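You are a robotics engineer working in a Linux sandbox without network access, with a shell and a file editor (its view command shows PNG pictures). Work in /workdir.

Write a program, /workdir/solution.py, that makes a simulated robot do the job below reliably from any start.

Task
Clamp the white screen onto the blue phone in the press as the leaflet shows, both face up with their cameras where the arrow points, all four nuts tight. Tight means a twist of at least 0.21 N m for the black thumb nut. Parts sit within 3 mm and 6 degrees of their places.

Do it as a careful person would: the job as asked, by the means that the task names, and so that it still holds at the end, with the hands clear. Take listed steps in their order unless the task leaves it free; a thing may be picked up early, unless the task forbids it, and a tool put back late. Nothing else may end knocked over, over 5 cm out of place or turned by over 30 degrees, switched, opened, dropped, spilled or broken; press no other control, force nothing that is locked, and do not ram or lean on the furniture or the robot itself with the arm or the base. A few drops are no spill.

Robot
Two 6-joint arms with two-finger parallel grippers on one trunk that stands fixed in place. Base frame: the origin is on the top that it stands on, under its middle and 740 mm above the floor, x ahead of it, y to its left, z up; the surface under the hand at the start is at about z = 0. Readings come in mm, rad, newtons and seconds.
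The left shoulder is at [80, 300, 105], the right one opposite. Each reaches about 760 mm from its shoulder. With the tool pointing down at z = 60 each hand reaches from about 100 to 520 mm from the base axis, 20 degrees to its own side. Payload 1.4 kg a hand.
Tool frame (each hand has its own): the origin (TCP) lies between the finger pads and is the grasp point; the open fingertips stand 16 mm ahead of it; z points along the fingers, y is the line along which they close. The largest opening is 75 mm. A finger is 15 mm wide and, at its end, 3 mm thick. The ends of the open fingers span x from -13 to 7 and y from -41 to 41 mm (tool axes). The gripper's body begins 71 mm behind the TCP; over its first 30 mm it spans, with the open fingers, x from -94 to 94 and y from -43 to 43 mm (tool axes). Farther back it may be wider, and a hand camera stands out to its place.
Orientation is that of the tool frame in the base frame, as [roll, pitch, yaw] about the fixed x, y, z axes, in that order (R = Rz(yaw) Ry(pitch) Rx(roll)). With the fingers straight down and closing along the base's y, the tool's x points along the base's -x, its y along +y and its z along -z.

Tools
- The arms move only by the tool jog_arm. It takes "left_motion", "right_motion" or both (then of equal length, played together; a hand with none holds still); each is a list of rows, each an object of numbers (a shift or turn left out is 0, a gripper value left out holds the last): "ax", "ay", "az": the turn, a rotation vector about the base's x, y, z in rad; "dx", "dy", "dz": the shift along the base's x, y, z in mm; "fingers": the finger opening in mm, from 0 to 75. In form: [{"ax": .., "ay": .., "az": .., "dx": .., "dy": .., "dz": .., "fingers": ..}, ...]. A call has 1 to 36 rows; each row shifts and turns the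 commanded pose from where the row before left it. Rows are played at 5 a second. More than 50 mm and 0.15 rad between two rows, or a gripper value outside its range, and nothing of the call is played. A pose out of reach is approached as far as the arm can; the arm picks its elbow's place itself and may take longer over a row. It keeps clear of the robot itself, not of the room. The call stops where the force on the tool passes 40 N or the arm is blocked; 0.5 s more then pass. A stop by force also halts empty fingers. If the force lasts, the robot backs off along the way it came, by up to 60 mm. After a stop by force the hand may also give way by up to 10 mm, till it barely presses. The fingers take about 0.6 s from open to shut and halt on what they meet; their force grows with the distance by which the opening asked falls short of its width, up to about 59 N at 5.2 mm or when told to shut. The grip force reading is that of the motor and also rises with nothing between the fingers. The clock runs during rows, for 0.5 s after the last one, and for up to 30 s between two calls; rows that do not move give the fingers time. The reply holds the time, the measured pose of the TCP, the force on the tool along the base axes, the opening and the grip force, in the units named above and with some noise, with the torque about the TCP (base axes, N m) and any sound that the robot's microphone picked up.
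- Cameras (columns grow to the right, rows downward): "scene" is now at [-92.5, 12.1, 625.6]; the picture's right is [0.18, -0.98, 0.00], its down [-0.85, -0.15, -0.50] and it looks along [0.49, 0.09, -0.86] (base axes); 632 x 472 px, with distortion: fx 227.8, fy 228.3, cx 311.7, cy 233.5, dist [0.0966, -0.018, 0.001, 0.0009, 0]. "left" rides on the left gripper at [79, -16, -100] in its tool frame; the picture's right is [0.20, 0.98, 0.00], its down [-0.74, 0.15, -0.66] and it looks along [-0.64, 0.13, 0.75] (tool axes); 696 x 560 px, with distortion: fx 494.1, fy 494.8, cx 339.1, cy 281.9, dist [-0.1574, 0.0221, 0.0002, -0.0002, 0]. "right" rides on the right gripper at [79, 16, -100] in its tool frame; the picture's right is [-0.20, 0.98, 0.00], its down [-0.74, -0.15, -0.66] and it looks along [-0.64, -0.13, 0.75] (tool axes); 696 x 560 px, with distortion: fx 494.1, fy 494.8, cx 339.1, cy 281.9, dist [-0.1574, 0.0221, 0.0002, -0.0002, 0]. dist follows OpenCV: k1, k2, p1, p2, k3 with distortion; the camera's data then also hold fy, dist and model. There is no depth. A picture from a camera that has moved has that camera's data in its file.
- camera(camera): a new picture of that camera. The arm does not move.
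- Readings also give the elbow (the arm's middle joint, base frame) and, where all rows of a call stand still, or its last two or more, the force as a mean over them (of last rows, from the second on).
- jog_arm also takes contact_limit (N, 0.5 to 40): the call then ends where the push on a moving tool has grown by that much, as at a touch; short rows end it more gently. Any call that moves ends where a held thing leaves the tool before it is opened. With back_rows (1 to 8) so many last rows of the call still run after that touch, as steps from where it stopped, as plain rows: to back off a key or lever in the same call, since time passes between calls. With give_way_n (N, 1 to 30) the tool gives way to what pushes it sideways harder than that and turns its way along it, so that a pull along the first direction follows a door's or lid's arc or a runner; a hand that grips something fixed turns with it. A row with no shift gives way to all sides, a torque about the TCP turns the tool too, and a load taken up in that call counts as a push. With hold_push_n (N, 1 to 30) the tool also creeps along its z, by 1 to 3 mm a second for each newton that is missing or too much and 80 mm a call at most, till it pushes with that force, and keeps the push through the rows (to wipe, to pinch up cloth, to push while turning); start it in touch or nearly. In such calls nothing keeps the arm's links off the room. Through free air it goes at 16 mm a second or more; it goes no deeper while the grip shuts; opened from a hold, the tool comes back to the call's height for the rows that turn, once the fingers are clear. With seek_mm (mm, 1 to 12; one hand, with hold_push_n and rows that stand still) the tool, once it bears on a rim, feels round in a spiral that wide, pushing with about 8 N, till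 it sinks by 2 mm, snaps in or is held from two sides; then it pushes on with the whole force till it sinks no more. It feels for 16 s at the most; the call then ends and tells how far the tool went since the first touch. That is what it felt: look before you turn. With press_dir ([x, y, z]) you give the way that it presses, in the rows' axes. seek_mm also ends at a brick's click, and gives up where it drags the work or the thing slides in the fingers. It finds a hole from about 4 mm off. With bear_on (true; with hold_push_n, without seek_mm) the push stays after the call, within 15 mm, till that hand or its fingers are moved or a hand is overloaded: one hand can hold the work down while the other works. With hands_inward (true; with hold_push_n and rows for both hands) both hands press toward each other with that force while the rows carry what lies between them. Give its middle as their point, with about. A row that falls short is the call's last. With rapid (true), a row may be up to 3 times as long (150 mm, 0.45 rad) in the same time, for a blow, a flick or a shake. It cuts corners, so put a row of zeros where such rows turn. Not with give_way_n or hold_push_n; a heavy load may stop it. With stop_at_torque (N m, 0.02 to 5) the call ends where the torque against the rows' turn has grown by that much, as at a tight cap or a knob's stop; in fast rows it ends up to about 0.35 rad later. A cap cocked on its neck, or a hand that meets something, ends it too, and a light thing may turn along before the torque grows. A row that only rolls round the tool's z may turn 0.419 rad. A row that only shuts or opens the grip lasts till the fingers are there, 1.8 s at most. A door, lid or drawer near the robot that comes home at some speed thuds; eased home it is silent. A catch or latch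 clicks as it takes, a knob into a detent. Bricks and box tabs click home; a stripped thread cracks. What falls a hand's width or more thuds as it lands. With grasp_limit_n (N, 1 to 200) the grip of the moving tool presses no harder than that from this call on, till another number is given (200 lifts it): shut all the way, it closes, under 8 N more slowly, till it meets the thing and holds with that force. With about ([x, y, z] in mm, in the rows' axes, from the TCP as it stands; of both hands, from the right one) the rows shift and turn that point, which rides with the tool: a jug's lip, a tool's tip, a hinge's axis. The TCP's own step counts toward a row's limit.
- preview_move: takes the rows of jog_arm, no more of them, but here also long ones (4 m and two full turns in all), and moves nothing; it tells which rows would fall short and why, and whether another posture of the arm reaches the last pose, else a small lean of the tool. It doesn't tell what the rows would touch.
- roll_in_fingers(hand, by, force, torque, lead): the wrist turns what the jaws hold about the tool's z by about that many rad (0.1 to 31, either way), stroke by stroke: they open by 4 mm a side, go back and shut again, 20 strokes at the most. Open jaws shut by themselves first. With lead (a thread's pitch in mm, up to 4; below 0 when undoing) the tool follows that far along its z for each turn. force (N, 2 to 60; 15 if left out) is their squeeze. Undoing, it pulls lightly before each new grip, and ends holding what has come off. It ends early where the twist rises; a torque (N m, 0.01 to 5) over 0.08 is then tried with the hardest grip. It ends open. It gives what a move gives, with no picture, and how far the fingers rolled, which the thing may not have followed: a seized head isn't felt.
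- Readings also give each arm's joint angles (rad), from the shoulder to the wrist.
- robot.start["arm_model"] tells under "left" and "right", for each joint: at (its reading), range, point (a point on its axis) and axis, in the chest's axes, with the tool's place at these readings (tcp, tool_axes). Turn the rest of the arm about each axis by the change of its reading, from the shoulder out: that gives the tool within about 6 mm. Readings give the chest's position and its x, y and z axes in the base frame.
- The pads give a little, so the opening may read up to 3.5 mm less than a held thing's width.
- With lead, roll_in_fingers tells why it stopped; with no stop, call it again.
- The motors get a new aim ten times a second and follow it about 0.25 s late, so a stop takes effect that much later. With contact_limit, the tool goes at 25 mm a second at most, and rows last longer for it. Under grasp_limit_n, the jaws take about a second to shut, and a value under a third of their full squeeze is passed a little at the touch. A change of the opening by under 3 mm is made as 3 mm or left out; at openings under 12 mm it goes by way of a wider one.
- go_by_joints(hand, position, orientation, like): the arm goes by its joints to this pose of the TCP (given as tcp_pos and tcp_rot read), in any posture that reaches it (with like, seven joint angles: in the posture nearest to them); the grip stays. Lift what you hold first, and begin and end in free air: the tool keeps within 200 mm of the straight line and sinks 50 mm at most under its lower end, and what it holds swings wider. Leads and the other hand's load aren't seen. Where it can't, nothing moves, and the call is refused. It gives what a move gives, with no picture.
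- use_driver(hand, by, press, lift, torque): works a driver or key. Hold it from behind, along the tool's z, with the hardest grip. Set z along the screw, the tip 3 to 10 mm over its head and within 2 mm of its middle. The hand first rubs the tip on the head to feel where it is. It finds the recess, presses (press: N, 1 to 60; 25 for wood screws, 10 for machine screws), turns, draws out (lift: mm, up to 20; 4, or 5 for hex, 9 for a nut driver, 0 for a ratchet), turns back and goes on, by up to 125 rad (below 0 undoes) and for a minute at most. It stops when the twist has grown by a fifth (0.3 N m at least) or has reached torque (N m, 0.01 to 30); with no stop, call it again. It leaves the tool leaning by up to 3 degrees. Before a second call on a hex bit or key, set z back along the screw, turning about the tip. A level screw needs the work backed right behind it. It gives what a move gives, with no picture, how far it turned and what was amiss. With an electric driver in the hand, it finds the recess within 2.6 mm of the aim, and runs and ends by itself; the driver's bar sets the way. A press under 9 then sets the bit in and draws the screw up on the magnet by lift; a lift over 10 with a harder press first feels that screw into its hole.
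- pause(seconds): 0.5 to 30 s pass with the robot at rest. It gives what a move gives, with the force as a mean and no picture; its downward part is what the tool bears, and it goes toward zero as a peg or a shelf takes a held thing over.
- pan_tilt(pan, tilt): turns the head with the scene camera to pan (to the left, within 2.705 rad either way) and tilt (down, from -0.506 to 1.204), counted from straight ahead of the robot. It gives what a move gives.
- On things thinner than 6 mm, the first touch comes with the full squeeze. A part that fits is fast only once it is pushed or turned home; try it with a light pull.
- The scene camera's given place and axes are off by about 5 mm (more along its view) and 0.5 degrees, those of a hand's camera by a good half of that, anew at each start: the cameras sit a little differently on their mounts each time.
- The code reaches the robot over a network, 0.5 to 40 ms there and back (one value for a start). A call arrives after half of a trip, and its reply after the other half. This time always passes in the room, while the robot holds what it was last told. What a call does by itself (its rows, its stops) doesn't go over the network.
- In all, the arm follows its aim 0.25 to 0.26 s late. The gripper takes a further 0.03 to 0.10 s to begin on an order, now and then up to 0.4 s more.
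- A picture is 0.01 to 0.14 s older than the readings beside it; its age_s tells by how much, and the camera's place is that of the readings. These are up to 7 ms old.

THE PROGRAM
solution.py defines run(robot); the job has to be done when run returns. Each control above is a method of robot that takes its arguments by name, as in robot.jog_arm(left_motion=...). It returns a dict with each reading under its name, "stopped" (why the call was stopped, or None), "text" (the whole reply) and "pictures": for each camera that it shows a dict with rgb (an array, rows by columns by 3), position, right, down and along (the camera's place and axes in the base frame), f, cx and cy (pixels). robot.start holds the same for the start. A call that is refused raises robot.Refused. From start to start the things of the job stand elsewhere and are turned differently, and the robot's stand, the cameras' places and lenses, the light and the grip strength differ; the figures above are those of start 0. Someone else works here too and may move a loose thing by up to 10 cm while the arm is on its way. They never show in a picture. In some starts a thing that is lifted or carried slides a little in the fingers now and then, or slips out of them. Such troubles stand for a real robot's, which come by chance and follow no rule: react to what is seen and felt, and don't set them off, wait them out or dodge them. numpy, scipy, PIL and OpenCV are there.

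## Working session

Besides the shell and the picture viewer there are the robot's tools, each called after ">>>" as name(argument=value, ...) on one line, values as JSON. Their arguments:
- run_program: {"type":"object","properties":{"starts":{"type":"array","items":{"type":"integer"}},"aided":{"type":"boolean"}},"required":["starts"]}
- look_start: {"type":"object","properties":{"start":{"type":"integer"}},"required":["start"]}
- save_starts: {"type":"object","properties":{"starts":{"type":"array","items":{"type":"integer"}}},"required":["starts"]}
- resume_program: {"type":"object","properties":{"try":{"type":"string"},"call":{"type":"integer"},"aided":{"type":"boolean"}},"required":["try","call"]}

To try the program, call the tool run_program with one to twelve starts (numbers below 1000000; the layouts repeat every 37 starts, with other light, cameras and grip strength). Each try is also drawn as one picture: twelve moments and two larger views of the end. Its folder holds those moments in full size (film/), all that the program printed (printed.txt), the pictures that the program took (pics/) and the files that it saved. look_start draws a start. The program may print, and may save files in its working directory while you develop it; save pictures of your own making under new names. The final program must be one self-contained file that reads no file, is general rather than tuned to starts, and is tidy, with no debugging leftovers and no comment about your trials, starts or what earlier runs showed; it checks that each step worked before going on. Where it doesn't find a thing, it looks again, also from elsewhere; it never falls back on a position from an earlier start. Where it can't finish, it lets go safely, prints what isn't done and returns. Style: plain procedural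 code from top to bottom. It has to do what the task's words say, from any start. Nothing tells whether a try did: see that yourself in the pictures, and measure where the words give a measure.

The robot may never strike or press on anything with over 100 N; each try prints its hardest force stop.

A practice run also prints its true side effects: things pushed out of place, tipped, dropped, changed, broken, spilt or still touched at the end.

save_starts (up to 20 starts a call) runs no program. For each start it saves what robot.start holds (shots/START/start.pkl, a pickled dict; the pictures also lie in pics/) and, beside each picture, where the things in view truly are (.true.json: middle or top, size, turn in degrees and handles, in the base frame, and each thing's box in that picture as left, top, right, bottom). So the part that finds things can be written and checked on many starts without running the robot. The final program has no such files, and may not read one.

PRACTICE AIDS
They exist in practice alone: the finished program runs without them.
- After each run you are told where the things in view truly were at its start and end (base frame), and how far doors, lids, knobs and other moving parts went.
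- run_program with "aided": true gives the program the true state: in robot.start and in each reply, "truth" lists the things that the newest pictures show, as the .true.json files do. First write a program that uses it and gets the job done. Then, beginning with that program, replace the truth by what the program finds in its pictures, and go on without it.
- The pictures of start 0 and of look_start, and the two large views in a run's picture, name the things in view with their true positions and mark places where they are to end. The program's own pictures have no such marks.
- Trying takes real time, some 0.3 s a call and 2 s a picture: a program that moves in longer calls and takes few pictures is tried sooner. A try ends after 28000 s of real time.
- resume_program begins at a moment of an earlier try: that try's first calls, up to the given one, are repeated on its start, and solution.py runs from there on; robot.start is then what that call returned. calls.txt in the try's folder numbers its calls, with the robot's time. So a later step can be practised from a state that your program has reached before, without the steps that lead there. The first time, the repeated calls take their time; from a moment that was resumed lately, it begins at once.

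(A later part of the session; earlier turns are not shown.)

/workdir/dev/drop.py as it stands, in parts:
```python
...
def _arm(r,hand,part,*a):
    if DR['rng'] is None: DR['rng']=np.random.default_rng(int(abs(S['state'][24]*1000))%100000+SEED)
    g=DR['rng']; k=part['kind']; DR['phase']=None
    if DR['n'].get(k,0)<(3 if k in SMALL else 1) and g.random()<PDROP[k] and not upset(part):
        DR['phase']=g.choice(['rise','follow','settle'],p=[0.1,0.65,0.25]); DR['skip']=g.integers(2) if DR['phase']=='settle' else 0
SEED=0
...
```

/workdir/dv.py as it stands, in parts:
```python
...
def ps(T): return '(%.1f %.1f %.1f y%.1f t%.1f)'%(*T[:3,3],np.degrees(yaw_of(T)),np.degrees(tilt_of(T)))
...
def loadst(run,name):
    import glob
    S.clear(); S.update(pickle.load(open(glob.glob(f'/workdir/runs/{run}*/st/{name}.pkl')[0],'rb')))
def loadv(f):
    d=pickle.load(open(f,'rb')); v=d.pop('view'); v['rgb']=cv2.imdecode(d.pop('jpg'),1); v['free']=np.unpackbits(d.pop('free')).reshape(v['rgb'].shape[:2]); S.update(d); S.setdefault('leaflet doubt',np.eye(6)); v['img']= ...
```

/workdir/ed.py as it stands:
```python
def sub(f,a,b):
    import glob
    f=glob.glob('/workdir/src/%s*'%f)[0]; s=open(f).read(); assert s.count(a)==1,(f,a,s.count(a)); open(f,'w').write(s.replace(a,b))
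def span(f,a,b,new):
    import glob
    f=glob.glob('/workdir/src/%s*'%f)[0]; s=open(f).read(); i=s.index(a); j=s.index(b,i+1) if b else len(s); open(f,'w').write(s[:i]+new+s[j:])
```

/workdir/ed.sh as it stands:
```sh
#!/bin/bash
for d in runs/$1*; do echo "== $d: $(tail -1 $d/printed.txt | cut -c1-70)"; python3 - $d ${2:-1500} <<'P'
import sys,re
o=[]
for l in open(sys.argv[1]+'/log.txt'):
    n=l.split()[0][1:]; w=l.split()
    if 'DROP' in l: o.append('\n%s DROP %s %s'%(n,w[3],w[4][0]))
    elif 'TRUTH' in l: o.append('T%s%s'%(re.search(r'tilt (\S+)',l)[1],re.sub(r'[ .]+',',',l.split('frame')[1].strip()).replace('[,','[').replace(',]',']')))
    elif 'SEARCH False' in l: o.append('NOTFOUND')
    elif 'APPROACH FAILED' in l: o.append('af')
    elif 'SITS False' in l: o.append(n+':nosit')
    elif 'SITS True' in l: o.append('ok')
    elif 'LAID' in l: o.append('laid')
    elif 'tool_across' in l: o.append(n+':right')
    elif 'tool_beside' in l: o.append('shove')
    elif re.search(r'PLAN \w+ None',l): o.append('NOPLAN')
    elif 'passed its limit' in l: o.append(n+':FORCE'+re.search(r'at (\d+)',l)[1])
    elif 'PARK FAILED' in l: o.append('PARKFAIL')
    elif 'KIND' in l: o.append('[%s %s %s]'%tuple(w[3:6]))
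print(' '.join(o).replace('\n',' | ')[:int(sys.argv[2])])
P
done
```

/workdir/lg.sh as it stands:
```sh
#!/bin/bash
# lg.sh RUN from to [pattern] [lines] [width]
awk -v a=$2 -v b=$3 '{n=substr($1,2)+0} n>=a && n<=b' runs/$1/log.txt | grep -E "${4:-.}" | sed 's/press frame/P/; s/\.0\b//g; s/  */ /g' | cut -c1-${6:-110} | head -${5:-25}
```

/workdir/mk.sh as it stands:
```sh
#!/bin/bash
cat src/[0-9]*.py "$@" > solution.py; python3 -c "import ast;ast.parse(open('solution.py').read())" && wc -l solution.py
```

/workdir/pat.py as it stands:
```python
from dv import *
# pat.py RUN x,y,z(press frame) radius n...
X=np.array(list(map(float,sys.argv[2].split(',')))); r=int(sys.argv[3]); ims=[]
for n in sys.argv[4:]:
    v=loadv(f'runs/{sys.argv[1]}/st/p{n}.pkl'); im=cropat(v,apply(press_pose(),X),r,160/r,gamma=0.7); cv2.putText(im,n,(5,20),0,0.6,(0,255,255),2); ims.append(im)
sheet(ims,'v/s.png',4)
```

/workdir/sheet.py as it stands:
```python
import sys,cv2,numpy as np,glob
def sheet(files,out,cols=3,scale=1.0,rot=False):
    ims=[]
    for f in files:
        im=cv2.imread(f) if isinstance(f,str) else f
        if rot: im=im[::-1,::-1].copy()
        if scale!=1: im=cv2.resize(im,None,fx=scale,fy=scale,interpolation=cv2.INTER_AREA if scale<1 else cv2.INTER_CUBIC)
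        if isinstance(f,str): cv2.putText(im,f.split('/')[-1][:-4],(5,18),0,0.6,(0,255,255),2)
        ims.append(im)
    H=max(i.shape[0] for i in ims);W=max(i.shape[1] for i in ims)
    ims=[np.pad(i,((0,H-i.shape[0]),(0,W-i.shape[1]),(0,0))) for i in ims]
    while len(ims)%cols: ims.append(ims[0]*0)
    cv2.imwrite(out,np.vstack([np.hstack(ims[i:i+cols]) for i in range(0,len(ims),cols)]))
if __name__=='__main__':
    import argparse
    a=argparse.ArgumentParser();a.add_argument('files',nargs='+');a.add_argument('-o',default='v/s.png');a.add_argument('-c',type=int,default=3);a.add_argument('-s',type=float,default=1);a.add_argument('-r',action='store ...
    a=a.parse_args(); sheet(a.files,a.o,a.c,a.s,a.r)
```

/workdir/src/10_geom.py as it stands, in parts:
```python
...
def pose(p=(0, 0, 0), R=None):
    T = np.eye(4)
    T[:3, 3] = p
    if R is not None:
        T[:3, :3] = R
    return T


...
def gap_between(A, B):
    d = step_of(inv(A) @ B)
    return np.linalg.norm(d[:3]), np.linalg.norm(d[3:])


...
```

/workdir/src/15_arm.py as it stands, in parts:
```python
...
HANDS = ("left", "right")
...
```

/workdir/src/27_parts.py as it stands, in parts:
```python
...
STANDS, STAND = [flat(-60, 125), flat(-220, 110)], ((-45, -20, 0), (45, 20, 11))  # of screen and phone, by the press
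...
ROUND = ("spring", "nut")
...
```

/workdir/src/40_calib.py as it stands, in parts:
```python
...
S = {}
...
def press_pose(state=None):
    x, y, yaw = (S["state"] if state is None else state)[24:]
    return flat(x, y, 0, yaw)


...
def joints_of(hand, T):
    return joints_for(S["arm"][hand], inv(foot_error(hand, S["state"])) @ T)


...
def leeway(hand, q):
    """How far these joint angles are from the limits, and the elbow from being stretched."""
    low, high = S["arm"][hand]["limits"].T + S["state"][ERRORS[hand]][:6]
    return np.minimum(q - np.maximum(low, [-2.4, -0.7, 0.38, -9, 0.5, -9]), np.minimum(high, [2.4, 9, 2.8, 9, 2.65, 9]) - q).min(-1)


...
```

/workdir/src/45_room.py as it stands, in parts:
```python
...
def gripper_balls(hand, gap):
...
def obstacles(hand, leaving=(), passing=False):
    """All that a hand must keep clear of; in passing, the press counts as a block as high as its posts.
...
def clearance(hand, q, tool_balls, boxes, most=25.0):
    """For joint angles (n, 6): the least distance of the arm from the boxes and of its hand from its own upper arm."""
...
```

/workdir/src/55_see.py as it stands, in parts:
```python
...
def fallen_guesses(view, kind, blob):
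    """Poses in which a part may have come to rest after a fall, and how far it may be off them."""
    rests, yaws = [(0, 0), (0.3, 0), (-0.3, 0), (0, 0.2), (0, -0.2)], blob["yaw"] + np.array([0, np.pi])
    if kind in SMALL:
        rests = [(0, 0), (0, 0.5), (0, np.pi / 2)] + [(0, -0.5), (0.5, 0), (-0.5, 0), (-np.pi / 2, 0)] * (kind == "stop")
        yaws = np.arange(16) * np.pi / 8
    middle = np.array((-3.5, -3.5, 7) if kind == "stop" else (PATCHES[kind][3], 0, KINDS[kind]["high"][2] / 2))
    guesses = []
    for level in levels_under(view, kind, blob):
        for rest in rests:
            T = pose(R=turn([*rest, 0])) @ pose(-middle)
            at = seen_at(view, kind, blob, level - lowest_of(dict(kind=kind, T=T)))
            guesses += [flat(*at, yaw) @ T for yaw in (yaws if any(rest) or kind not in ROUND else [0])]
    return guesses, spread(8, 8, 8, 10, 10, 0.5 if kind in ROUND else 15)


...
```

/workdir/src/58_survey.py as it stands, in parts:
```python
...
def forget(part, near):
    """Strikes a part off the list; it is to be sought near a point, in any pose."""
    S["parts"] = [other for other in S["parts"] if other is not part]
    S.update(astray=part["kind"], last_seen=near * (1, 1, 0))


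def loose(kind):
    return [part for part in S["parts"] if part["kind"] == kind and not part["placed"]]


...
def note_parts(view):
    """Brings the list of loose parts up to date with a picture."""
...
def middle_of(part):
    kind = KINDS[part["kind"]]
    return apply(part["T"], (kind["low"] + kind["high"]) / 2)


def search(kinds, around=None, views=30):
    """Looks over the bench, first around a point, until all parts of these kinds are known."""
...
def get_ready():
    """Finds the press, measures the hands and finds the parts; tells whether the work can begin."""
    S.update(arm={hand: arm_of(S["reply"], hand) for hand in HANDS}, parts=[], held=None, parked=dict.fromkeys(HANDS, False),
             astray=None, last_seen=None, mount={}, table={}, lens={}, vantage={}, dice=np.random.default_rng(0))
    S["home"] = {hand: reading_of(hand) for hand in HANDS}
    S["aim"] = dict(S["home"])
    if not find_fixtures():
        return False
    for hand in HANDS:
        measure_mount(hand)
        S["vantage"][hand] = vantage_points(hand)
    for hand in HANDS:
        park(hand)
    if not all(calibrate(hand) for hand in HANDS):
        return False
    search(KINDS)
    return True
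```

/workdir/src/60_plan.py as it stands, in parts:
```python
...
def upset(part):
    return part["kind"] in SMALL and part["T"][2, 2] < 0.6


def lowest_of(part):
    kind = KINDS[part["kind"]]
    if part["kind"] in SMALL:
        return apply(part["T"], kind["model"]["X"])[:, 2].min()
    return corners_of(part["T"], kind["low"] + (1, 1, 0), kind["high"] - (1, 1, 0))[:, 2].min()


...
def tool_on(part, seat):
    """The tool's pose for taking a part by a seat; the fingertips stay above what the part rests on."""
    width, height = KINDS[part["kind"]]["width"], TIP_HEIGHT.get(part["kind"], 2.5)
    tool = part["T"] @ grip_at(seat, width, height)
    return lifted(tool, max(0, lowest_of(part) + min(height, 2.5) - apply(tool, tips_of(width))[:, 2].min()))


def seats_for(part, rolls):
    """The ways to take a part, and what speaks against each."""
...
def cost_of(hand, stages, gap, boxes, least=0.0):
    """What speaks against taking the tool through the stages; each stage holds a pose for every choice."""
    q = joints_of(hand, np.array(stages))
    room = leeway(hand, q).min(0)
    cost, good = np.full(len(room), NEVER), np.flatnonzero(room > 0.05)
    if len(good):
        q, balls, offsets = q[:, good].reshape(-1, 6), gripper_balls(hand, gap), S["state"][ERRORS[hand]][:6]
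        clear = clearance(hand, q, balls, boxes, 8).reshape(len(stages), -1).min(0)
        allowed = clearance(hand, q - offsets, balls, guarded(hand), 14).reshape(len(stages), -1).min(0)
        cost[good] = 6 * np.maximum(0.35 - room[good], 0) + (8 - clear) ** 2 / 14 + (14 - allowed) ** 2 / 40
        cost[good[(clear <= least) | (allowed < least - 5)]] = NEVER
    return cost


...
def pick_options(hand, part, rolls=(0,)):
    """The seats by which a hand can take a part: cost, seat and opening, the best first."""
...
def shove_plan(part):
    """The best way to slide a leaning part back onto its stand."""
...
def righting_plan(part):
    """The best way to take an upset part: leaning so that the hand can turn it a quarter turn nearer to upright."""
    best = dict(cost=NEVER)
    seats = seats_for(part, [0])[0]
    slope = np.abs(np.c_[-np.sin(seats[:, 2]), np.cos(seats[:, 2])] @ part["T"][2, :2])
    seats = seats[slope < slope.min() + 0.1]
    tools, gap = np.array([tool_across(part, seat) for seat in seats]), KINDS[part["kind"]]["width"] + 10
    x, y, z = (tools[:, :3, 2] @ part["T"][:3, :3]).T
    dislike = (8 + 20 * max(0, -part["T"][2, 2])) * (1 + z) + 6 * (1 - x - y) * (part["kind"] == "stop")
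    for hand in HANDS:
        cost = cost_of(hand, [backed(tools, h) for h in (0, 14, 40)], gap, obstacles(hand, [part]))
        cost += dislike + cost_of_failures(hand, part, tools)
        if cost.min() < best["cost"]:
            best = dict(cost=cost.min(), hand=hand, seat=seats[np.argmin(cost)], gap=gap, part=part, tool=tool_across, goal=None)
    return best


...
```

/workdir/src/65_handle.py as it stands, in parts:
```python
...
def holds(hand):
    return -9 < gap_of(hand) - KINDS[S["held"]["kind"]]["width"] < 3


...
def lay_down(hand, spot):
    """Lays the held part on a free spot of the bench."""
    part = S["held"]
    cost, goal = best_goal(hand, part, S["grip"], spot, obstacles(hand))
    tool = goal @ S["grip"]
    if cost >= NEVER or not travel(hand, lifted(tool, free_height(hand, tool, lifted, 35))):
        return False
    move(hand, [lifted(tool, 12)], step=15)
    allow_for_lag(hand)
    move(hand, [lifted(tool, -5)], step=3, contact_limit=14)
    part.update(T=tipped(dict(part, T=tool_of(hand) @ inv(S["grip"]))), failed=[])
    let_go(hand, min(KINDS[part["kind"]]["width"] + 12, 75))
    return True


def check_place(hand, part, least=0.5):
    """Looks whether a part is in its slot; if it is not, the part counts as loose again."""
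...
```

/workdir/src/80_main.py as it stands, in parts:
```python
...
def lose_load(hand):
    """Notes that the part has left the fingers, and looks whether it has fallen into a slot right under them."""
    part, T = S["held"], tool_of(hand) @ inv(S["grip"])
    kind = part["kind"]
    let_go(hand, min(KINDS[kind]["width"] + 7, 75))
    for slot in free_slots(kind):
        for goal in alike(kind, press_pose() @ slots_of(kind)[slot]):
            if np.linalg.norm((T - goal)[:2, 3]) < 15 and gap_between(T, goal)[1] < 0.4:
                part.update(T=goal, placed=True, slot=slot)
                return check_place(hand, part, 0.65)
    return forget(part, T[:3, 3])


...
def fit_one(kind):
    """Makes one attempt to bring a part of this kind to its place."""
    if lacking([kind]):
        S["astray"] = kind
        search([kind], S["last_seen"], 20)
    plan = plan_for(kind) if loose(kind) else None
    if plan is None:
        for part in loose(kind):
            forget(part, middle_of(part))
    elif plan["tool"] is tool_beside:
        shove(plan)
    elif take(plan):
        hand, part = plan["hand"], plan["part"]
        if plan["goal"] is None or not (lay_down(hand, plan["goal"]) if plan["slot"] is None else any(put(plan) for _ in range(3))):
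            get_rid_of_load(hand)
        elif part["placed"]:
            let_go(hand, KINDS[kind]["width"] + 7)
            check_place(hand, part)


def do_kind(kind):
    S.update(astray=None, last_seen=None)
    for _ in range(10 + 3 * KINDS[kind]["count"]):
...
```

View /workdir/v/s.png

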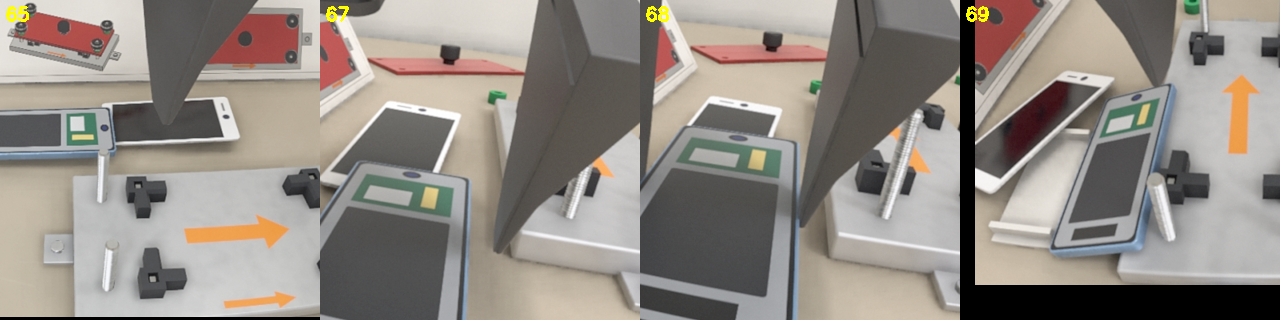

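```bash
cd /workdir; cat dv.py | head -40; cat src/45_room*
```

```text
import glob,json,pickle,sys,time
for f in sorted(glob.glob('/workdir/src/[0-9]*.py')):
    exec(compile(open(f).read(),f,'exec'))
from sheet import sheet
np.set_printoptions(precision=2,suppress=True,linewidth=200)
def rawview(p):
    R=np.array([p['right'],p['down'],p['along']]).T; U,_,V=np.linalg.svd(R)
    im=p['rgb']
    return dict(rgb=im,img=cv2.GaussianBlur(im.astype(np.float32),(0,0),0.7),f=p['f'],fy=p['fy'],cx=p['cx'],cy=p['cy'],dist=np.array(p['dist'],float),cam=pose(p['position'],U@V),free=np.ones(im.shape[:2],np.uint8))
def fileview(path):
    p=json.load(open(path+'.json')); p['rgb']=cv2.imread(path+'.png')[:,:,::-1].copy(); return rawview(p)
def overlay(view,items,s=2,gamma=0.7,crop=None,reach=3,rot=True):
    im=(255*(view['rgb'][:,:,::-1]/255.)**gamma).astype(np.uint8)
    im=cv2.resize(im,None,fx=s,fy=s,interpolation=cv2.INTER_CUBIC)
    for it in items:
        model,T=it[:2]
        i,uv,n,c,w=visible_edges(view,model,T,it[2] if len(it)>2 else ())
        if not len(i): continue
        o,t=find_edges(view,uv,n,c,reach)
        for u,oo,tt in zip(uv,o,t):
            col=(0,255,0) if abs(oo)<0.5 and tt>0.3 else (0,255,255) if abs(oo)<1 and tt>0.3 else (255,0,0) if tt<=0.3 else (0,0,255)
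            cv2.circle(im,(int(((u[0]+.5)*s-.5)*16),int(((u[1]+.5)*s-.5)*16)),14,col,-1,cv2.LINE_AA,4)
    if crop is not None:
        x,y,r=[int(v*s) for v in crop]; im=np.pad(im,((r,r),(r,r),(0,0)))[max(y,0):y+2*r,max(x,0):x+2*r]
    return im[::-1,::-1].copy() if rot else im
def mount_fit(views,h,gaps):
    M=nominal_mount(h); T=None
    c=M[:3,3]; A=np.eye(6); A[:3,3:]=-np.array([[0,-c[2],c[1]],[c[2],0,-c[0]],[-c[1],c[0],0]])
    info=A.T@spread(2.5,2.5,3.5,0.25,0.25,0.25)@A; mean=np.eye(4)
    for v,g in zip(views,gaps):
        v=dict(v); v['cam']=M; v['free']=np.ones_like(v['free']); v['free'][440:]=0
        m=finger_model(g)
        if T is None:
            sc,T=slid_to_edges(v,m,np.eye(4),28); T=fit(v,m,T,info,(12,8,6,4),mean=mean)['T']
        r=fit(v,m,T,info,(3,2,2),mean=mean); T=mean=r['T']; info=info+r['info']
    return inv(T)@M
def toolpose(last,h): return pose(last[h+'_tcp_pos'],Rotation.from_euler('xyz',last[h+'_tcp_rot']).as_matrix())
def balanced(v,tab=None):
    tab=table_colour(v) if tab is None else tab
    v['img']=(v['img']*(150/tab)).astype(np.float32); v['tab']=tab; return v

# ---------------------------------------------------------------- keeping clear
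# The arm is a cloud of balls (x, y, z, radius); an obstacle is a box with a margin.

WALLS = (610.0, 410.0)
PARKED = np.array([-0.1, -0.25, 1.9, 0.9, np.pi / 2, 0])
MAST = pose((0, 0, 105), turn([0, -0.37, 0]))
JOINT_REACH = np.array([450, 450, 350, 260, 190, 110])


def gripper_balls(hand, gap):
    s = 1 if hand == "left" else -1
    rows = [np.linspace((-44, 0, -100, 32), (-44, 0, -170, 33), 4), np.linspace((-10, 0, -116, 8), (70, -14 * s, -110, 9), 5),
            [(87, -18 * s, -109, 24), (-80, 0, -95, 20)]]
    rows += [np.linspace((x, -42, -76, 15), (x, 42, -76, 15), 4) for x in (-20, -45, -70)]
    for side in (1, -1):
        for z, back, thick, count in ((14, -8, 3.2, 3), (7, -14, 4.4, 3), (-2, -22, 6, 3), (-12, -31, 8, 3),
                                      (-25, -43, 13.5, 3), (-42, -58, 21, 3), (-60, -95, 28, 4)):
            r, y = thick * 0.62, side * (gap + thick) / 2
            rows.append(np.linspace((6 - thick / 2, y, z, r), (back + thick / 2, y, z, r), count))
    return np.vstack(rows)


def arm_balls(hand, q, tool_balls):
    """For joint angles (n, 6): the balls of the whole arm, with those that ride on the tool last."""
    T, points = arm_at(S["arm"][hand], q)
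    foot = foot_error(hand, S["state"])
    across = np.cross(UP, unit(points[:, 0] - S["arm"][hand]["shoulder"][0]))
    T, (shoulder, elbow, bend, wrist) = foot @ T, np.moveaxis(apply(foot, points), 1, 0)
    pivot = np.cross(unit(wrist - bend), across)
    fore = elbow + 60 * np.cross(unit(bend - elbow), across)
    parts = [(shoulder + (elbow - shoulder) * t, 48) for t in (0.3, 0.5, 0.75, 1)]
    parts += [(fore + (bend - fore) * t, 42) for t in (0, 0.25, 0.5, 0.75, 1)]
    parts += [(wrist + pivot * 72, 38), (wrist + pivot * 45, 38), ((wrist + bend) / 2 + pivot * 35, 34)]
    links = np.stack([np.c_[p, np.full(len(p), r)] for p, r in parts], 1)
    riding = tool_balls[:, :3] @ np.swapaxes(T[:, :3, :3], 1, 2) + T[:, None, :3, 3]
    return np.concatenate([links, np.dstack([riding, np.tile(tool_balls[:, 3], (len(T), 1))])], 1)


def box(T, low, high, margin=0.0):
    low, high = np.array(low, float), np.array(high, float)
    return inv(T @ pose((low + high) / 2)), (high - low) / 2, margin


def part_boxes(part):
    kind, T = KINDS[part["kind"]], part["T"]
    if part["kind"] == "stop":
        return [box(T, (-7, -7, 0), (8, 8, 14)), box(T, (-21, -7, 0), (0, 3, 14)), box(T, (-7, -21, 0), (3, 0, 14))]
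    if part["kind"] in ROUND:
        core = 0.4 * kind["high"][0]
        return [box(T, (-core, -core, 0), (core, core, kind["high"][2] - core), 1.2 * core)]
    knob = [box(T, (-14, -14, 0), (14, 14, 34))] if part["kind"] == "plate" else []
    return [box(T, kind["low"], kind["high"])] + knob


def fixed_boxes():
    """The walls, the next bench, the leaflet, the mast and the arms' feet."""
    P, base = press_pose(), np.eye(4)
    doubt = np.sqrt(np.diag(S["leaflet doubt"]))
    boxes = [box(P, (WALLS[0], -2000, -100), (2000, 2000, 1500), 14), box(P, (-2000, WALLS[1], -100), (2000, 2000, 1500), 14),
             box(P, (-2000, -2000, -100), (-WALLS[0] - 40, 2000, 150), 14),
             box(S["leaflet"] @ LEAFLET_FACE, (-210, 0, -170), (210, 298, 0), 2 + 1.5 * max(doubt[:2])),
             box(MAST, (-12, -12, 0), (12, 12, 700), 20), box(base, (-12, -12, 0), (12, 12, 75), 38),
             box(base, (-25, -25, 0), (25, 25, 22), 30)]
    for hand in HANDS:
        foot = pose(S["arm"][hand]["shoulder"][0] * (1, 1, 0))
        boxes += [box(foot, (-36, -100, -20), (36, 100, 2)), box(foot, (-8, -8, 0), (8, 8, 115), 42)]
    return boxes


def guarded(hand):
    """The room round an arm's foot that the robot keeps its grippers out of."""
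    foot = foot_error(hand, S["state"]) @ pose(S["arm"][hand]["shoulder"][0] * (1, 1, 0))
    return [box(foot, (-14, -89, 0), (14, 89, 33), 28), box(foot, (0, 0, 0), (0, 0, 115), 55)]


def obstacles(hand, leaving=(), passing=False):
    """All that a hand must keep clear of; in passing, the press counts as a block as high as its posts.

    A hand leaves its parking place only when the other one is parked.
    """
    P = press_pose()
    boxes = fixed_boxes() + [box(P, (-143, -12, 0), (143, 12, 9)), box(P, (-120, -60, 0), (120, 60, SLAB_TOP))]
    boxes += [box(P, (*(post - 1), 0), (*(post + 1), POST_TOP - 3), 3) for post in POSTS]
    boxes += [box(P, (*(pin - 2), 0), (*(pin + 2), PIN_TOP - 1), 1) for pin in PINS]
    boxes += [box(P @ T, (x - 2, -20, 0), (x + 2, 20, STAND[1][2])) for T in STANDS for x in (-38, 38)]
    if passing:
        boxes += [box(P, (-104, -41, 0), (104, 41, POST_TOP)), box(P, (-2000, -2000, -100), (2000, 2000, 20))]
        boxes += guarded("left") + guarded("right")
    for part in S["parts"]:
        if part is not S["held"] and not any(part is other for other in leaving):
            boxes += part_boxes(part)
    other = other_hand(hand)
    q = PARKED if S["parked"][hand] else joints_now(other)
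    balls = arm_balls(other, q[None], gripper_balls(other, 75))[0]
    return boxes + [box(pose(b[:3]), (0, 0, 0), (0, 0, 0), b[3] + 25) for b in balls[(balls[:, 3] > 14)]]


def clearance(hand, q, tool_balls, boxes, most=25.0):
    """For joint angles (n, 6): the least distance of the arm from the boxes and of its hand from its own upper arm."""
    balls = arm_balls(hand, q, tool_balls)
    upper, riding = balls[:, :3, None], balls[:, None, 12:]
    own = np.linalg.norm(upper[..., :3] - riding[..., :3], axis=-1) - upper[..., 3] - riding[..., 3]
    least = np.minimum(own.min((1, 2)), most)
    balls = balls[:, 2:]
    low, high = (balls[..., :3] - balls[..., 3:]).min(0), (balls[..., :3] + balls[..., 3:]).max(0)
    middle, extent = (low + high) / 2, (high - low) / 2
    for into, half, margin in boxes:
        near = (np.abs(apply(into, middle)) - extent @ np.abs(into[:3, :3].T) - half).max(1) < most + margin
        if near.any():
            d = np.abs(apply(into, balls[:, near, :3])) - half
            distance = np.linalg.norm(np.maximum(d, 0), axis=-1) + np.minimum(d.max(-1), 0) - balls[:, near, 3]
            least = np.minimum(least, distance.min(1) - margin)
    return least


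def load_balls():
    """The held part as balls in the tool's frame."""
    if S["held"] is None:
        return np.zeros((0, 4))
    kind = KINDS[S["held"]["kind"]]
    xs, ys = [np.linspace(a + 3, b - 3, 2 + int((b - a) / 35)) for a, b in zip(kind["low"][:2], kind["high"][:2])]
    points = apply(inv(S["grip"]), [(x, y, 4) for x in xs for y in ys])
    return np.c_[points, np.full(len(points), 4.0)]


def between(a, b):
    return np.linspace(a, b, 2 + int(np.abs((b - a) * JOINT_REACH).max() / 12))


def detours(start, goal, scatter):
    """Random postures: about the direct way, round each of its ends, and swung about the foot from its ends."""
    dice, wobble = S["dice"], np.array([0.4, 0.8, 0.8, 0.8, 0.3, 0.6]) * scatter
    along = np.clip(dice.uniform(-0.2, 1.2, (200, 1)) + dice.normal(0, scatter, (200, 6)), 0, 1)
    direct = start + (goal - start) * along + dice.normal((0, -0.8 * scatter, 0, 0, 0, 0), wobble, (200, 6))
    direct[:, 1:] += (PARKED - direct)[:, 1:] * dice.uniform(0, scatter, (200, 1))
    near = np.array([start, goal])[dice.integers(2, size=400)] + dice.normal(0, wobble / 2, (400, 6))
    near[200:, 0] = start[0] + (goal - start)[0] * along[:, 0]
    return direct, near[:200], near[200:]


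def route(hand, goal, gap):
    """Joint angles along a free way from where the arm is to the goal, or None."""
    start, balls = joints_now(hand), np.vstack([gripper_balls(hand, gap), load_balls()])
    boxes = obstacles(hand, passing=True)
    ends = clearance(hand, np.array([start, goal]), balls, boxes)

    def free(a, b):
        path = between(a, b)
        from_ends = np.linalg.norm((path - np.array([start, goal])[:, None]) * JOINT_REACH, axis=2)
        needed = np.minimum((ends[:, None] - 1 + from_ends / 15).min(0), 9)
        return (clearance(hand, path, balls, boxes) >= needed).all()

    corners, joined = np.array([start, goal]), {}
    for scatter in (0.15, 0.3, 0.3, 0.6, 0.6, 0.9, 0.4):
        length = np.linalg.norm((corners[:, None] - corners) * JOINT_REACH, axis=2) + 30
        for _ in range(100):
            for edge, is_free in joined.items():
                length[edge] = length[edge[::-1]] = length[edge] * is_free
            before, way = dijkstra(length, indices=0, return_predecessors=True)[1], [1]
            while before[way[0]] >= 0:
                way.insert(0, before[way[0]])
            edges = [tuple(sorted(edge)) for edge in zip(way, way[1:])]
            if not edges:
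                break
            if all(joined.get(edge) or joined.setdefault(edge, free(*corners[list(edge)])) for edge in edges):
                return np.vstack([between(corners[a], corners[b])[1:] for a, b in zip(way, way[1:])])
        for via in detours(start, goal, scatter):
            via = np.vstack([start, via[leeway(hand, via) > 0.04]])
            corners = np.vstack([corners, via[1:][clearance(hand, via, balls, boxes)[1:] > 12][:12]])
    return None
```

```bash
cd /workdir; sed -n 40,70p dv.py; cat > t70.py <<'E'
from dv import *
loadst('runs/031_start10/st/ready.pkl') if 0 else None
v=loadv('runs/031_start10/st/p70.pkl'); S.setdefault('astray','phone'); S['dice']=np.random.default_rng(0)
note_parts(v)
P=press_pose()
for p in S['parts']:
    if p['kind'] in('phone','screen'): print(p['kind'],ps(inv(P)@p['T']),p['T'][2,:3],lowest_of(p))
print([ps(T) for T in STANDS],STAND)
p=loose('phone')[0]
for h in HANDS:
    seats,_=seats_for(p,(0,)); tools=np.array([tool_on(p,s) for s in seats]); boxes=obstacles(h,[p])
    q=joints_of(h,tools); ok=leeway(h,q)>0.05
    print(h,ok.sum(),len(pick_options(h,p)))
    for gap in (62,68):
      c=np.array([clearance(h,q,gripper_balls(h,gap),[b]) for b in boxes]); 
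      best=np.argsort(-np.where(ok,c.min(0),-99))[:3]
      for k in best: print(gap,seats[k],c[:,k].min().round(1),[(i,ps(inv(P)@inv(boxes[i][0])),c[i,k].round(1)) for i in np.argsort(c[:,k])[:2]])
print(shove_plan(p)['cost'])
E
python t70.py 2>&1 | cut -c1-220 | tail -22
```

```text
    v['img']=(v['img']*(150/tab)).astype(np.float32); v['tab']=tab; return v
def setup(s,L=None,M=None):
    import mont
    st=mont.load(s); S['arm']={h:arm_of(st,h) for h in HANDS}
    v=balanced(rawview(st['pictures']['scene'])); begin_filter(find_press(v)['T']); S['tab']={}
    if M is None:
        from lg import pic
        M={}
        for h in HANDS:
            ls=[l for l in L if l['name']=='fing' and l['cam']==h][:5]
            M[h]=mount_fit([rawview(pic(l)) for l in ls],h,[l['last'][h+'_finger_gap'] for l in ls])
    S['mount']=M
def handview(p,h,last=None,gap=75.1):
    v=rawview(p) if isinstance(p,dict) else fileview(p); M=S['mount'][h]
    T=toolpose(last,h) if last else v['cam']@inv(S['given'][h])
    if last: gap=last[h+'_finger_gap']; S.setdefault('given',{})[h]=inv(T)@v['cam']
    v.update(hand=h,reading=T,cam=corrected(h,T)@M); v['free']=free_of_gripper(v,M,gap)
    if h not in S['tab']: S['tab'][h]=table_colour(v)
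    return balanced(v,S['tab'][h])
def topdown(v,T,z,a,b,s=6):
    g=np.stack(np.meshgrid(np.arange(-a,a,1/s),-np.arange(-b,b,1/s)),-1); uv=pixels_of(v,apply(T,np.dstack([g,np.full(g.shape[:2],z)]))).astype(np.float32)
    im=cv2.remap(v['rgb'][:,:,::-1].copy(),uv,None,cv2.INTER_CUBIC)
    for x in range(-int(a//10)*10,int(a),10): cv2.line(im,(int((x+a)*s),0),(int((x+a)*s),8 if x else 20),(0,255,255))
    for y in range(-int(b//10)*10,int(b),10): cv2.line(im,(0,int((b-y)*s)),(8 if y else 20,int((b-y)*s)),(0,255,255))
    return im
def state0(s,last=None):
    import mont
    S.update(pickle.load(open(f'S{s}.pkl','rb'))); S['parts']=[]; S['held']=None; S['leaflet']=pickle.load(open('leaf.pkl','rb'))[s]
def fullview(l):
    S['reply']=l['last']; v=handview(l['reply']['pictures'][l['cam']],l['cam'],l['last']); paint_out_arms(v,l['cam']); return v
def loadp(run,n):
screen (-28.5 125.7 8.7 y-5.4 t6.3) [0.11 0.01 0.99] 1.61155899119556
phone (-46.4 76.7 7.3 y0.2 t19.8) [ 0.   -0.34  0.94] -2.5637827859897975
['(-60.0 125.0 0.0 y0.0 t0.0)', '(-220.0 110.0 0.0 y0.0 t0.0)'] ((-45, -20, 0), (45, 20, 11))
left 37 0
62 [-14.     0.     0.     0.13   0.  ] -0.9 [(np.int64(25), '(-28.6 125.7 9.7 y-5.4 t6.3)', np.float64(-0.9)), (np.int64(34), '(-71.0 37.5 21.0 y90.0 t0.0)', np.float64(0.5))]
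62 [-26.     0.     0.     0.13   0.  ] -0.9 [(np.int64(25), '(-28.6 125.7 9.7 y-5.4 t6.3)', np.float64(-0.9)), (np.int64(34), '(-71.0 37.5 21.0 y90.0 t0.0)', np.float64(0.5))]
62 [-14.     0.     0.     0.26   0.  ] -1.0 [(np.int64(25), '(-28.6 125.7 9.7 y-5.4 t6.3)', np.float64(-1.0)), (np.int64(34), '(-71.0 37.5 21.0 y90.0 t0.0)', np.float64(0.6))]
68 [14.    0.    0.    0.77  0.  ] -1.7 [(np.int64(25), '(-28.6 125.7 9.7 y-5.4 t6.3)', np.float64(-1.7)), (np.int64(22), '(-22.0 125.0 5.5 y-0.0 t0.0)', np.float64(0.9))]
68 [14.   0.   0.   0.7  0. ] -1.8 [(np.int64(25), '(-28.6 125.7 9.7 y-5.4 t6.3)', np.float64(-1.8)), (np.int64(22), '(-22.0 125.0 5.5 y-0.0 t0.0)', np.float64(0.8))]
68 [14.    0.    0.    0.62  0.  ] -2.0 [(np.int64(25), '(-28.6 125.7 9.7 y-5.4 t6.3)', np.float64(-2.0)), (np.int64(22), '(-22.0 125.0 5.5 y-0.0 t0.0)', np.float64(0.8))]
right 0 0
62 [0. 0. 0. 0. 0.] -3.5 [(np.int64(25), '(-28.6 125.7 9.7 y-5.4 t6.3)', np.float64(-3.5)), (np.int64(22), '(-22.0 125.0 5.5 y-0.0 t0.0)', np.float64(3.7))]
62 [0.   0.   0.   0.13 0.  ] -2.4 [(np.int64(25), '(-28.6 125.7 9.7 y-5.4 t6.3)', np.float64(-2.4)), (np.int64(36), '(-60.0 35.0 21.0 y90.0 t0.0)', np.float64(5.6))]
62 [0.   0.   0.   0.26 0.  ] -2.4 [(np.int64(25), '(-28.6 125.7 9.7 y-5.4 t6.3)', np.float64(-2.4)), (np.int64(36), '(-60.0 35.0 21.0 y90.0 t0.0)', np.float64(5.6))]
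68 [0. 0. 0. 0. 0.] -3.7 [(np.int64(25), '(-28.6 125.7 9.7 y-5.4 t6.3)', np.float64(-3.7)), (np.int64(36), '(-60.0 35.0 21.0 y90.0 t0.0)', np.float64(2.7))]
68 [0.   0.   0.   0.13 0.  ] -3.4 [(np.int64(25), '(-28.6 125.7 9.7 y-5.4 t6.3)', np.float64(-3.4)), (np.int64(36), '(-60.0 35.0 21.0 y90.0 t0.0)', np.float64(2.8))]
68 [0.   0.   0.   0.26 0.  ] -3.4 [(np.int64(25), '(-28.6 125.7 9.7 y-5.4 t6.3)', np.float64(-3.4)), (np.int64(36), '(-60.0 35.0 21.0 y90.0 t0.0)', np.float64(2.8))]
1000000.0
```

```bash
cd /workdir; python3 - <<'E'
import glob,re
n=0
for d in sorted(glob.glob('runs/0[23]*_start*')):
    try: L=open(d+'/log.txt').read().split('\n')
    except: continue
    if not any('READY' in l for l in L): continue
    n+=1; kind=None;o=[]
    for l in L:
        m=re.search(r'PLAN (\w+)',l)
        if m: kind=m[1]
        if 'STOP' in l and 'left the tool' in l: o.append(kind+':'+l.split()[0][1:]+'r'+re.search(r'row (\d+)',l)[1])
    if o: print(d[5:],o)
print(n)
E
cat src/50_motion.py
```

```text
020_start9 ['nut:416r4']
028_start17 ['stop:53r3']
028_start21 ['plate:259r4']
031_start10 ['phone:213r6']
032_start17 ['spring:306r5']
032_start30 ['nut:367r4']
40

# ---------------------------------------------------------------- moving


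def other_hand(hand):
    return HANDS[hand == "left"]


def reading_of(hand):
    reply = S["reply"]
    return pose(reply[hand + "_tcp_pos"], Rotation.from_euler("xyz", reply[hand + "_tcp_rot"]).as_matrix())


def tool_of(hand):
    return corrected(hand, reading_of(hand))


def joints_now(hand):
    return joints_of(hand, tool_of(hand))


def gap_of(hand):
    return S["reply"][hand + "_finger_gap"]


def way_between(A, B):
    """The shift and the turn, about the base's axes, that take A to B."""
    return np.r_[B[:3, 3] - A[:3, 3], turn_of(B[:3, :3] @ A[:3, :3].T)]


def moved_by(T, way):
    return pose(T[:3, 3] + way[:3], turn(way[3:]) @ T[:3, :3])


def move(hand, poses, fingers=None, step=45.0, rest=1, wait=0, **options):
    """Takes the tool through the poses; gives why it stopped, or None. S["aim"] follows the commanded pose."""
    steps, aim, swing = [np.zeros(6)] * wait, S["aim"][hand], 0.42 if options.get("rapid") else 0.145
    for T in poses:
        way = way_between(aim, as_read(hand, T))
        count = int(max(np.linalg.norm(way[:3]) / step, np.linalg.norm(way[3:]) / swing)) + 1
        steps += [way / count] * count
        aim = moved_by(aim, way)
    steps += [np.zeros(6)] * rest
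    grip = {} if fingers is None else {"fingers": float(fingers)}
    rows = [dict(zip(("dx", "dy", "dz", "ax", "ay", "az"), map(float, way)), **grip) for way in steps]
    for first in range(0, len(rows), 36):
        reply = S["reply"] = S["robot"].jog_arm(**{hand + "_motion": rows[first:first + 36]}, **options)
        if reply["stopped"] or "out of reach" in reply["text"]:
            S["aim"][hand] = reading_of(hand)
            return reply["stopped"] or "out of reach"
    S["aim"][hand] = aim
    return None


def allow_for_lag(hand):
    """In free air, takes up what the tool lacks of its aim, so that the next move makes up for it."""
    way = way_between(S["aim"][hand], reading_of(hand))
    usual = np.r_[1.5, 1.5, 1.5, 0.008, 0.008, 0.008]
    S["aim"][hand] = moved_by(S["aim"][hand], way - 0.65 * np.clip(way, -usual, usual))


def settle(hand, T, within, tries=6, fingers=None):
    """Brings the tool to T in free air, again and again until it is that near; tells whether nothing stopped it."""
    for _ in range(tries):
        if move(hand, [T], fingers):
            return False
        allow_for_lag(hand)
        miss = way_between(tool_of(hand), T)
        if np.linalg.norm(miss * (1, 1, 0.5, 50, 50, 70)) < within:
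            break
    return True


def set_fingers(hand, gap, squeeze=None, rest=3):
    limit = {} if squeeze is None else {"grasp_limit_n": squeeze}
    return move(hand, [], gap, rest=rest, **limit)


def travel(hand, T, fingers=None):
    """Takes the tool to T round all obstacles, with the other arm parked; tells whether it got there."""
    if not park(other_hand(hand)):
        return False
    gap = max(fingers or 0, gap_of(hand))
    was_parked, S["parked"][hand] = S["parked"][hand], False
    path = route(hand, joints_of(hand, T), gap)
    if path is None and not was_parked and park(hand):
        return travel(hand, T, fingers)
    S["parked"][hand] = was_parked and path is None
    return path is not None and follow(hand, path, fingers)


def follow(hand, path, fingers=None):
    poses, kept = tool_for(hand, path), [tool_of(hand)]
    for T, after in zip(poses, poses[1:]):
        way = way_between(kept[-1], after)
        if np.linalg.norm(way[:3]) > 42 or np.linalg.norm(way[3:]) > 0.135:
            kept.append(T)
    stopped = move(hand, kept[1:] + [poses[-1]], fingers)
    allow_for_lag(hand)
    return not stopped


def park(hand):
    """Folds the arm up on its own side."""
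    if not S["parked"][hand]:
        path = route(hand, PARKED, gap_of(hand))
        S["parked"][hand] = path is not None and follow(hand, path)
    return S["parked"][hand]
```

```bash
cd /workdir; ./lg.sh 031_start12 119 135 'spot|DROP|TRUTH|FORGET' 12 170; python pat.py 031_start12 -47,13,26 90 41 42 43 44 45 46 47 48
```

```text
[121 p40] DROP stop follow P (-19.3 38.3 143.6 y29.7 t19.2) gap 0
[123 p40] FORGET stop
[125 p41] TRUTH stop [339, -31, 26] tilt 90 P [-47. 13. 26.]
[125 p41] spot screen1.00@430,-13 phone0.99@417,138 spring1.00@469,-105
[127 p42] spot spring0.95@252,-123 spring1.00@470,-105
[129 p43] spot phone0.99@415,136 screen0.84@430,-13 spring1.00@470,-105
[131 p44] spot screen0.99@428,-13 phone0.95@417,139 stop0.97@186,42 spring0.98@305,-255 spring0.92@251,-123
[133 p45] spot nut0.98@214,-208 spring0.96@252,-124 spring0.99@306,-256 spring0.99@470,-106
[135 p46] spot pad0.99@357,307 spring1.00@470,-106
```

View /workdir/v/s.png

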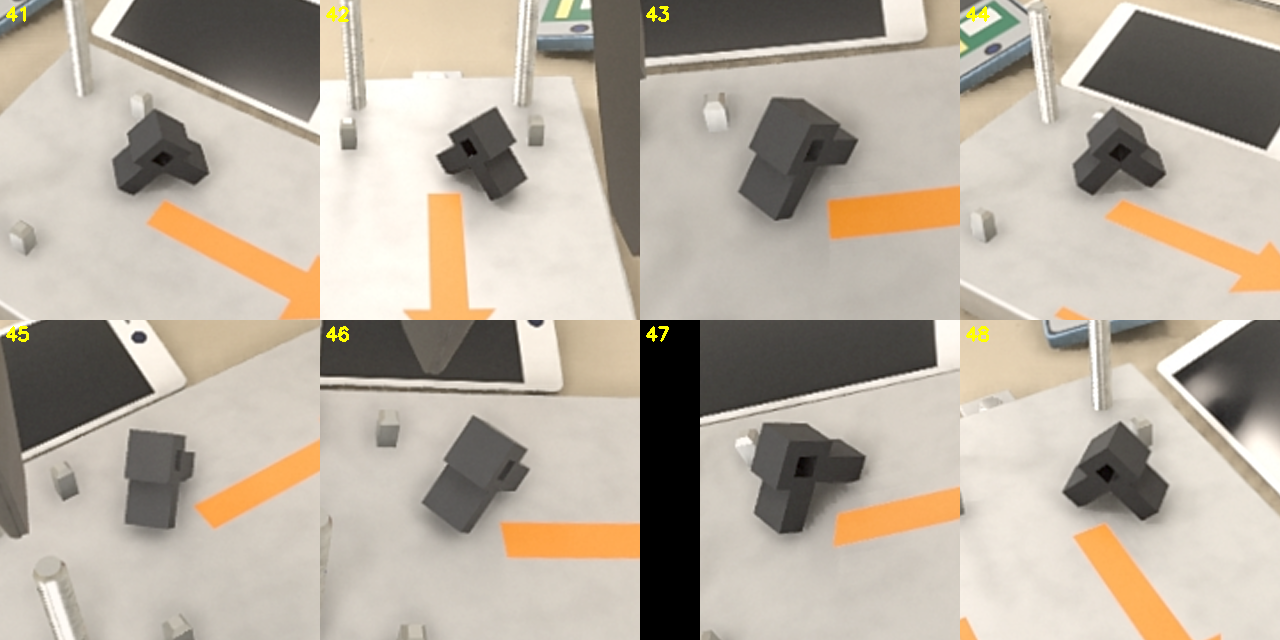

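```bash
cd /workdir; cat > e1.py <<'E'
from ed import *
sub('55','''        rests = [(0, 0), (0, 0.5), (0, np.pi / 2)] + [(0, -0.5), (0.5, 0), (-0.5, 0), (-np.pi / 2, 0)] * (kind == "stop")
''','''        rests = [(0, 0), (0, 0.5), (0, np.pi / 2)]
        rests += [(0, -0.5), (0.5, 0), (-0.5, 0), (-np.pi / 2, 0), (1.11, -1.11)] * (kind == "stop")
''')
sub('65','''KINDS[S["held"]["kind"]]["width"] < 3''','''KINDS[S["held"]["kind"]]["width"] < (7 if upset(S["held"]) else 3)''')
sub('60','''KINDS[part["kind"]]["width"] + 10
''','''KINDS[part["kind"]]["width"] + 12
''')
sub('60','''(clear <= least) |''','''(clear <= least - S["squeezing in"]) |''')
sub('58','''    S.update(astray=part["kind"], last_seen=near * (1, 1, 0))
''','''    S.update(astray=part["kind"], last_seen=near * (1, 1, 0))
    for other in S["parts"]:
        other["worth"] *= np.linalg.norm((middle_of(other) - near)[:2]) > 150
''')
sub('58','''    """Strikes a part off the list; it is to be sought near a point, in any pose."""''','''    """Strikes a part off the list; it is to be sought near a point, in any pose, and may have moved others there."""''')
sub('80','''np.linalg.norm((T - goal)[:2, 3]) < 15 and gap_between(T, goal)[1] < 0.4:''','''np.linalg.norm((T - goal)[:2, 3]) < 15 and (kind in ROUND or gap_between(T, goal)[1] < 0.4):''')
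sub('80','''    if plan is None:
        for part in loose(kind):
''','''    if plan is None:
        S["squeezing in"] = min(S["squeezing in"] + 1.5, 4.5)
        for part in loose(kind):
''')
sub('80','''        hand, part = plan["hand"], plan["part"]
        if plan["goal"]''','''        hand, part, S["squeezing in"] = plan["hand"], plan["part"], 0
        if plan["goal"]''')
sub('58','''astray=None, last_seen=None, mount={}''','''astray=None, last_seen=None, slack=0, mount={}''')
E
python e1.py; sed -i 's/S\["squeezing in"\]/S["slack"]/g' src/*.py; grep -n slack src/*; ./ed.sh 030 700; grep -n "def restore" -A12 dev/dbg.py; ls dev; sed -n 70,100p dv.py
```

```text
src/58_survey.py:169:             astray=None, last_seen=None, slack=0, mount={}, table={}, lens={}, vantage={}, dice=np.random.default_rng(0))
src/60_plan.py:108:        cost[good[(clear <= least - S["slack"]) | (allowed < least - 5)]] = NEVER
src/80_main.py:43:        S["slack"] = min(S["slack"] + 1.5, 4.5)
src/80_main.py:49:        hand, part, S["slack"] = plan["hand"], plan["part"], 0
== runs/030_start0: Not done: putting in place: nut; tightening the nuts
ok ok  | 103 DROP stop f T180[-3,28,22] 108:nosit laid T180[26,-154,7]  | 136 DROP stop f T180[-5,-34,22] 141:nosit ok laid  | 192 DROP stop f T0[-177,1,7] ok [stop True 221]  | 233 DROP phone s ok [phone True 234]  | 252 DROP screen f T18[14,77,11] 296:nosit ok [screen True 291]  | 331 DROP pad f T22[-64,13,41] ok [pad True 319] ok [plate True 341]  | 390 DROP spring f T0[209,-129,6]  | 406 DROP spring f T0[320,-86,6] ok ok  | 476 DROP spring f T0[252,-17,6] ok ok [spring True 474] ok  | 574 DROP nut s 581:nosit ok ok af af af  | 660 DROP nut s T180[99,34,59] 671:nosit  | 684 DROP nut s 691:nosit 713:nosit 735:nosit af 767:nosit 791:nosit 815:nosit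 840:nosit 863:nosit 886:nosit 915:nosit 94
== runs/030_start1: Not done: putting in place: stop, phone, screen, pad, plate, spring, n
ok  | 97 DROP stop f T18[-50,79,12] 102:nosit NOTFOUND  | 157 DROP stop f T0[-28,-21,22] NOTFOUND  | 212 DROP stop f T0[20,-19,22] 217:nosit ok ok af NOTFOUND af af NOTFOUND NOTFOUND af NOTFOUND af af af NOTFOUND NOTFOUND NOTFOUND af 695:right af [stop False 2256]
== runs/030_start2: Not done: putting in place: nut; tightening the nuts
af ok  | 105 DROP stop f T180[-9,-118,7]  | 123 DROP stop s T180[-29,-12,22] 130:nosit  | 146 DROP stop s T180[-47,9,22] 153:nosit ok ok ok [stop True 239]  | 234 DROP phone r ok [phone True 266]  | 272 DROP screen f T7[5,101,9] ok [screen True 299] ok [pad True 314]  | 340 DROP plate f T13[219,76,27] ok [plate True 351] ok  | 416 DROP spring f T90[234,63,9] 420:right 433:FORCE45 laid T0[149,41,6] ok af ok ok [spring True 470]  | 544 DROP nut r ok  | 582 DROP nut r ok  | 622 DROP nut f T146[90,-74,14] 627:nosit ok 671:nosit 696:nosit 724:nosit af af 752:nosit 777:nosit af af 803:nosit 829:nosit af 854:nosit 877:nosit 901:nosit af [nut False 743]
== runs/030_start3: Not done: putting in place: nut; tightening the nuts
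 | 53 DROP stop f T0[10,-83,7]  | 67 DROP stop r laid T0[-51,-139,7] ok ok  | 128 DROP stop s T0[-63,31,22] ok ok [stop True 133] shove  | 183 DROP phone f T2[-77,92,18] ok [phone True 183] shove ok [screen True 214]  | 271 DROP pad f T167[-125,91,14] ok [pad True 242] ok [plate True 261]  | 344 DROP spring s T35[99,-39,71] 354:nosit  | 373 DROP spring s T90[248,27,9] 376:FORCE53 387:right laid T0[213,-10,6]  | 419 DROP spring s 420:FORCE40 T26[99,-34,70] 428:nosit ok ok ok ok [spring True 424] ok  | 562 DROP nut f T180[155,49,7]  | 580 DROP nut f T0[113,-88,7] 608:nosit  | 621 DROP nut f T155[101,10,52] NOTFOUND ok laid ok 872:nosit 899:nosit 926:nosit 954:nosit 989:nosit 1013:nosit 1040:no
70:def restore(robot,run,name):
71-    import glob
72-    d=pickle.load(open(glob.glob('/workdir/runs/%s*/st/%s.pkl'%(run,name))[0],'rb')); D.update(d.pop('D',{})); S.clear(); S.update(d); S['robot']=Spy(robot)
base.py
dbg.py
drop.py
e1.py
e10.py
e2.py
e3.py
e4.py
e5.py
e6.py
e7.py
e8.py
e9.py
expl.py
h.py
kin.py
def loadp(run,n):
    import glob
    d=pickle.load(open(glob.glob(f'/workdir/runs/{run}*/st/p{n}.pkl')[0],'rb'))
    v=d.pop('view'); v['rgb']=cv2.imdecode(d.pop('jpg'),1); v['free']=np.unpackbits(d.pop('free')).reshape(v['rgb'].shape[:2])
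    S.update(d); v['img']=cv2.GaussianBlur(v['rgb'].astype(np.float32),(0,0),0.7)*(150/S['table'][v['hand']]).astype(np.float32); return v
def ps(T): return '(%.1f %.1f %.1f y%.1f t%.1f)'%(*T[:3,3],np.degrees(yaw_of(T)),np.degrees(tilt_of(T)))
def cropat(v,X,r=110,s=2,items=(),gamma=0.8):
    u=pixels_of(v,X); return overlay(v,items,s,gamma,crop=(max(0,min(u[0],696)),max(0,min(u[1],560)),r))
def loadst(run,name):
    import glob
    S.clear(); S.update(pickle.load(open(glob.glob(f'/workdir/runs/{run}*/st/{name}.pkl')[0],'rb')))
def loadv(f):
    d=pickle.load(open(f,'rb')); v=d.pop('view'); v['rgb']=cv2.imdecode(d.pop('jpg'),1); v['free']=np.unpackbits(d.pop('free')).reshape(v['rgb'].shape[:2]); S.update(d); S.setdefault('leaflet doubt',np.eye(6)); v['img']=cv2.GaussianBlur(v['rgb'].astype(np.float32),(0,0),0.7)*(150/S['table'][v['hand']]).astype(np.float32); return v
```

```bash
cd /workdir; cat > e1.py <<'E'
from ed import *
sub('80','''        hand, part, S["slack"] = plan["hand"], plan["part"], 0
''','''        hand, part = plan["hand"], plan["part"]
''')
sub('80','''            check_place(hand, part)


def do_kind''','''            check_place(hand, part)
        S["slack"] = 0


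def do_kind''')
E
python e1.py; sed -i 's/p=\[0.1,0.65,0.25\]/p=[0.17,0.75,0.08]/; s/(3 if k in SMALL else 1)/(2 if k in SMALL else 1)/' dev/drop.py; sed -i "s/S.setdefault('leaflet doubt',np.eye(6));/S.setdefault('leaflet doubt',np.eye(6)); S.setdefault('astray',None); S.setdefault('slack',0);/" dv.py; ./mk.sh dev/dbg.py dev/drop.py
```

```text
2326 solution.py
```

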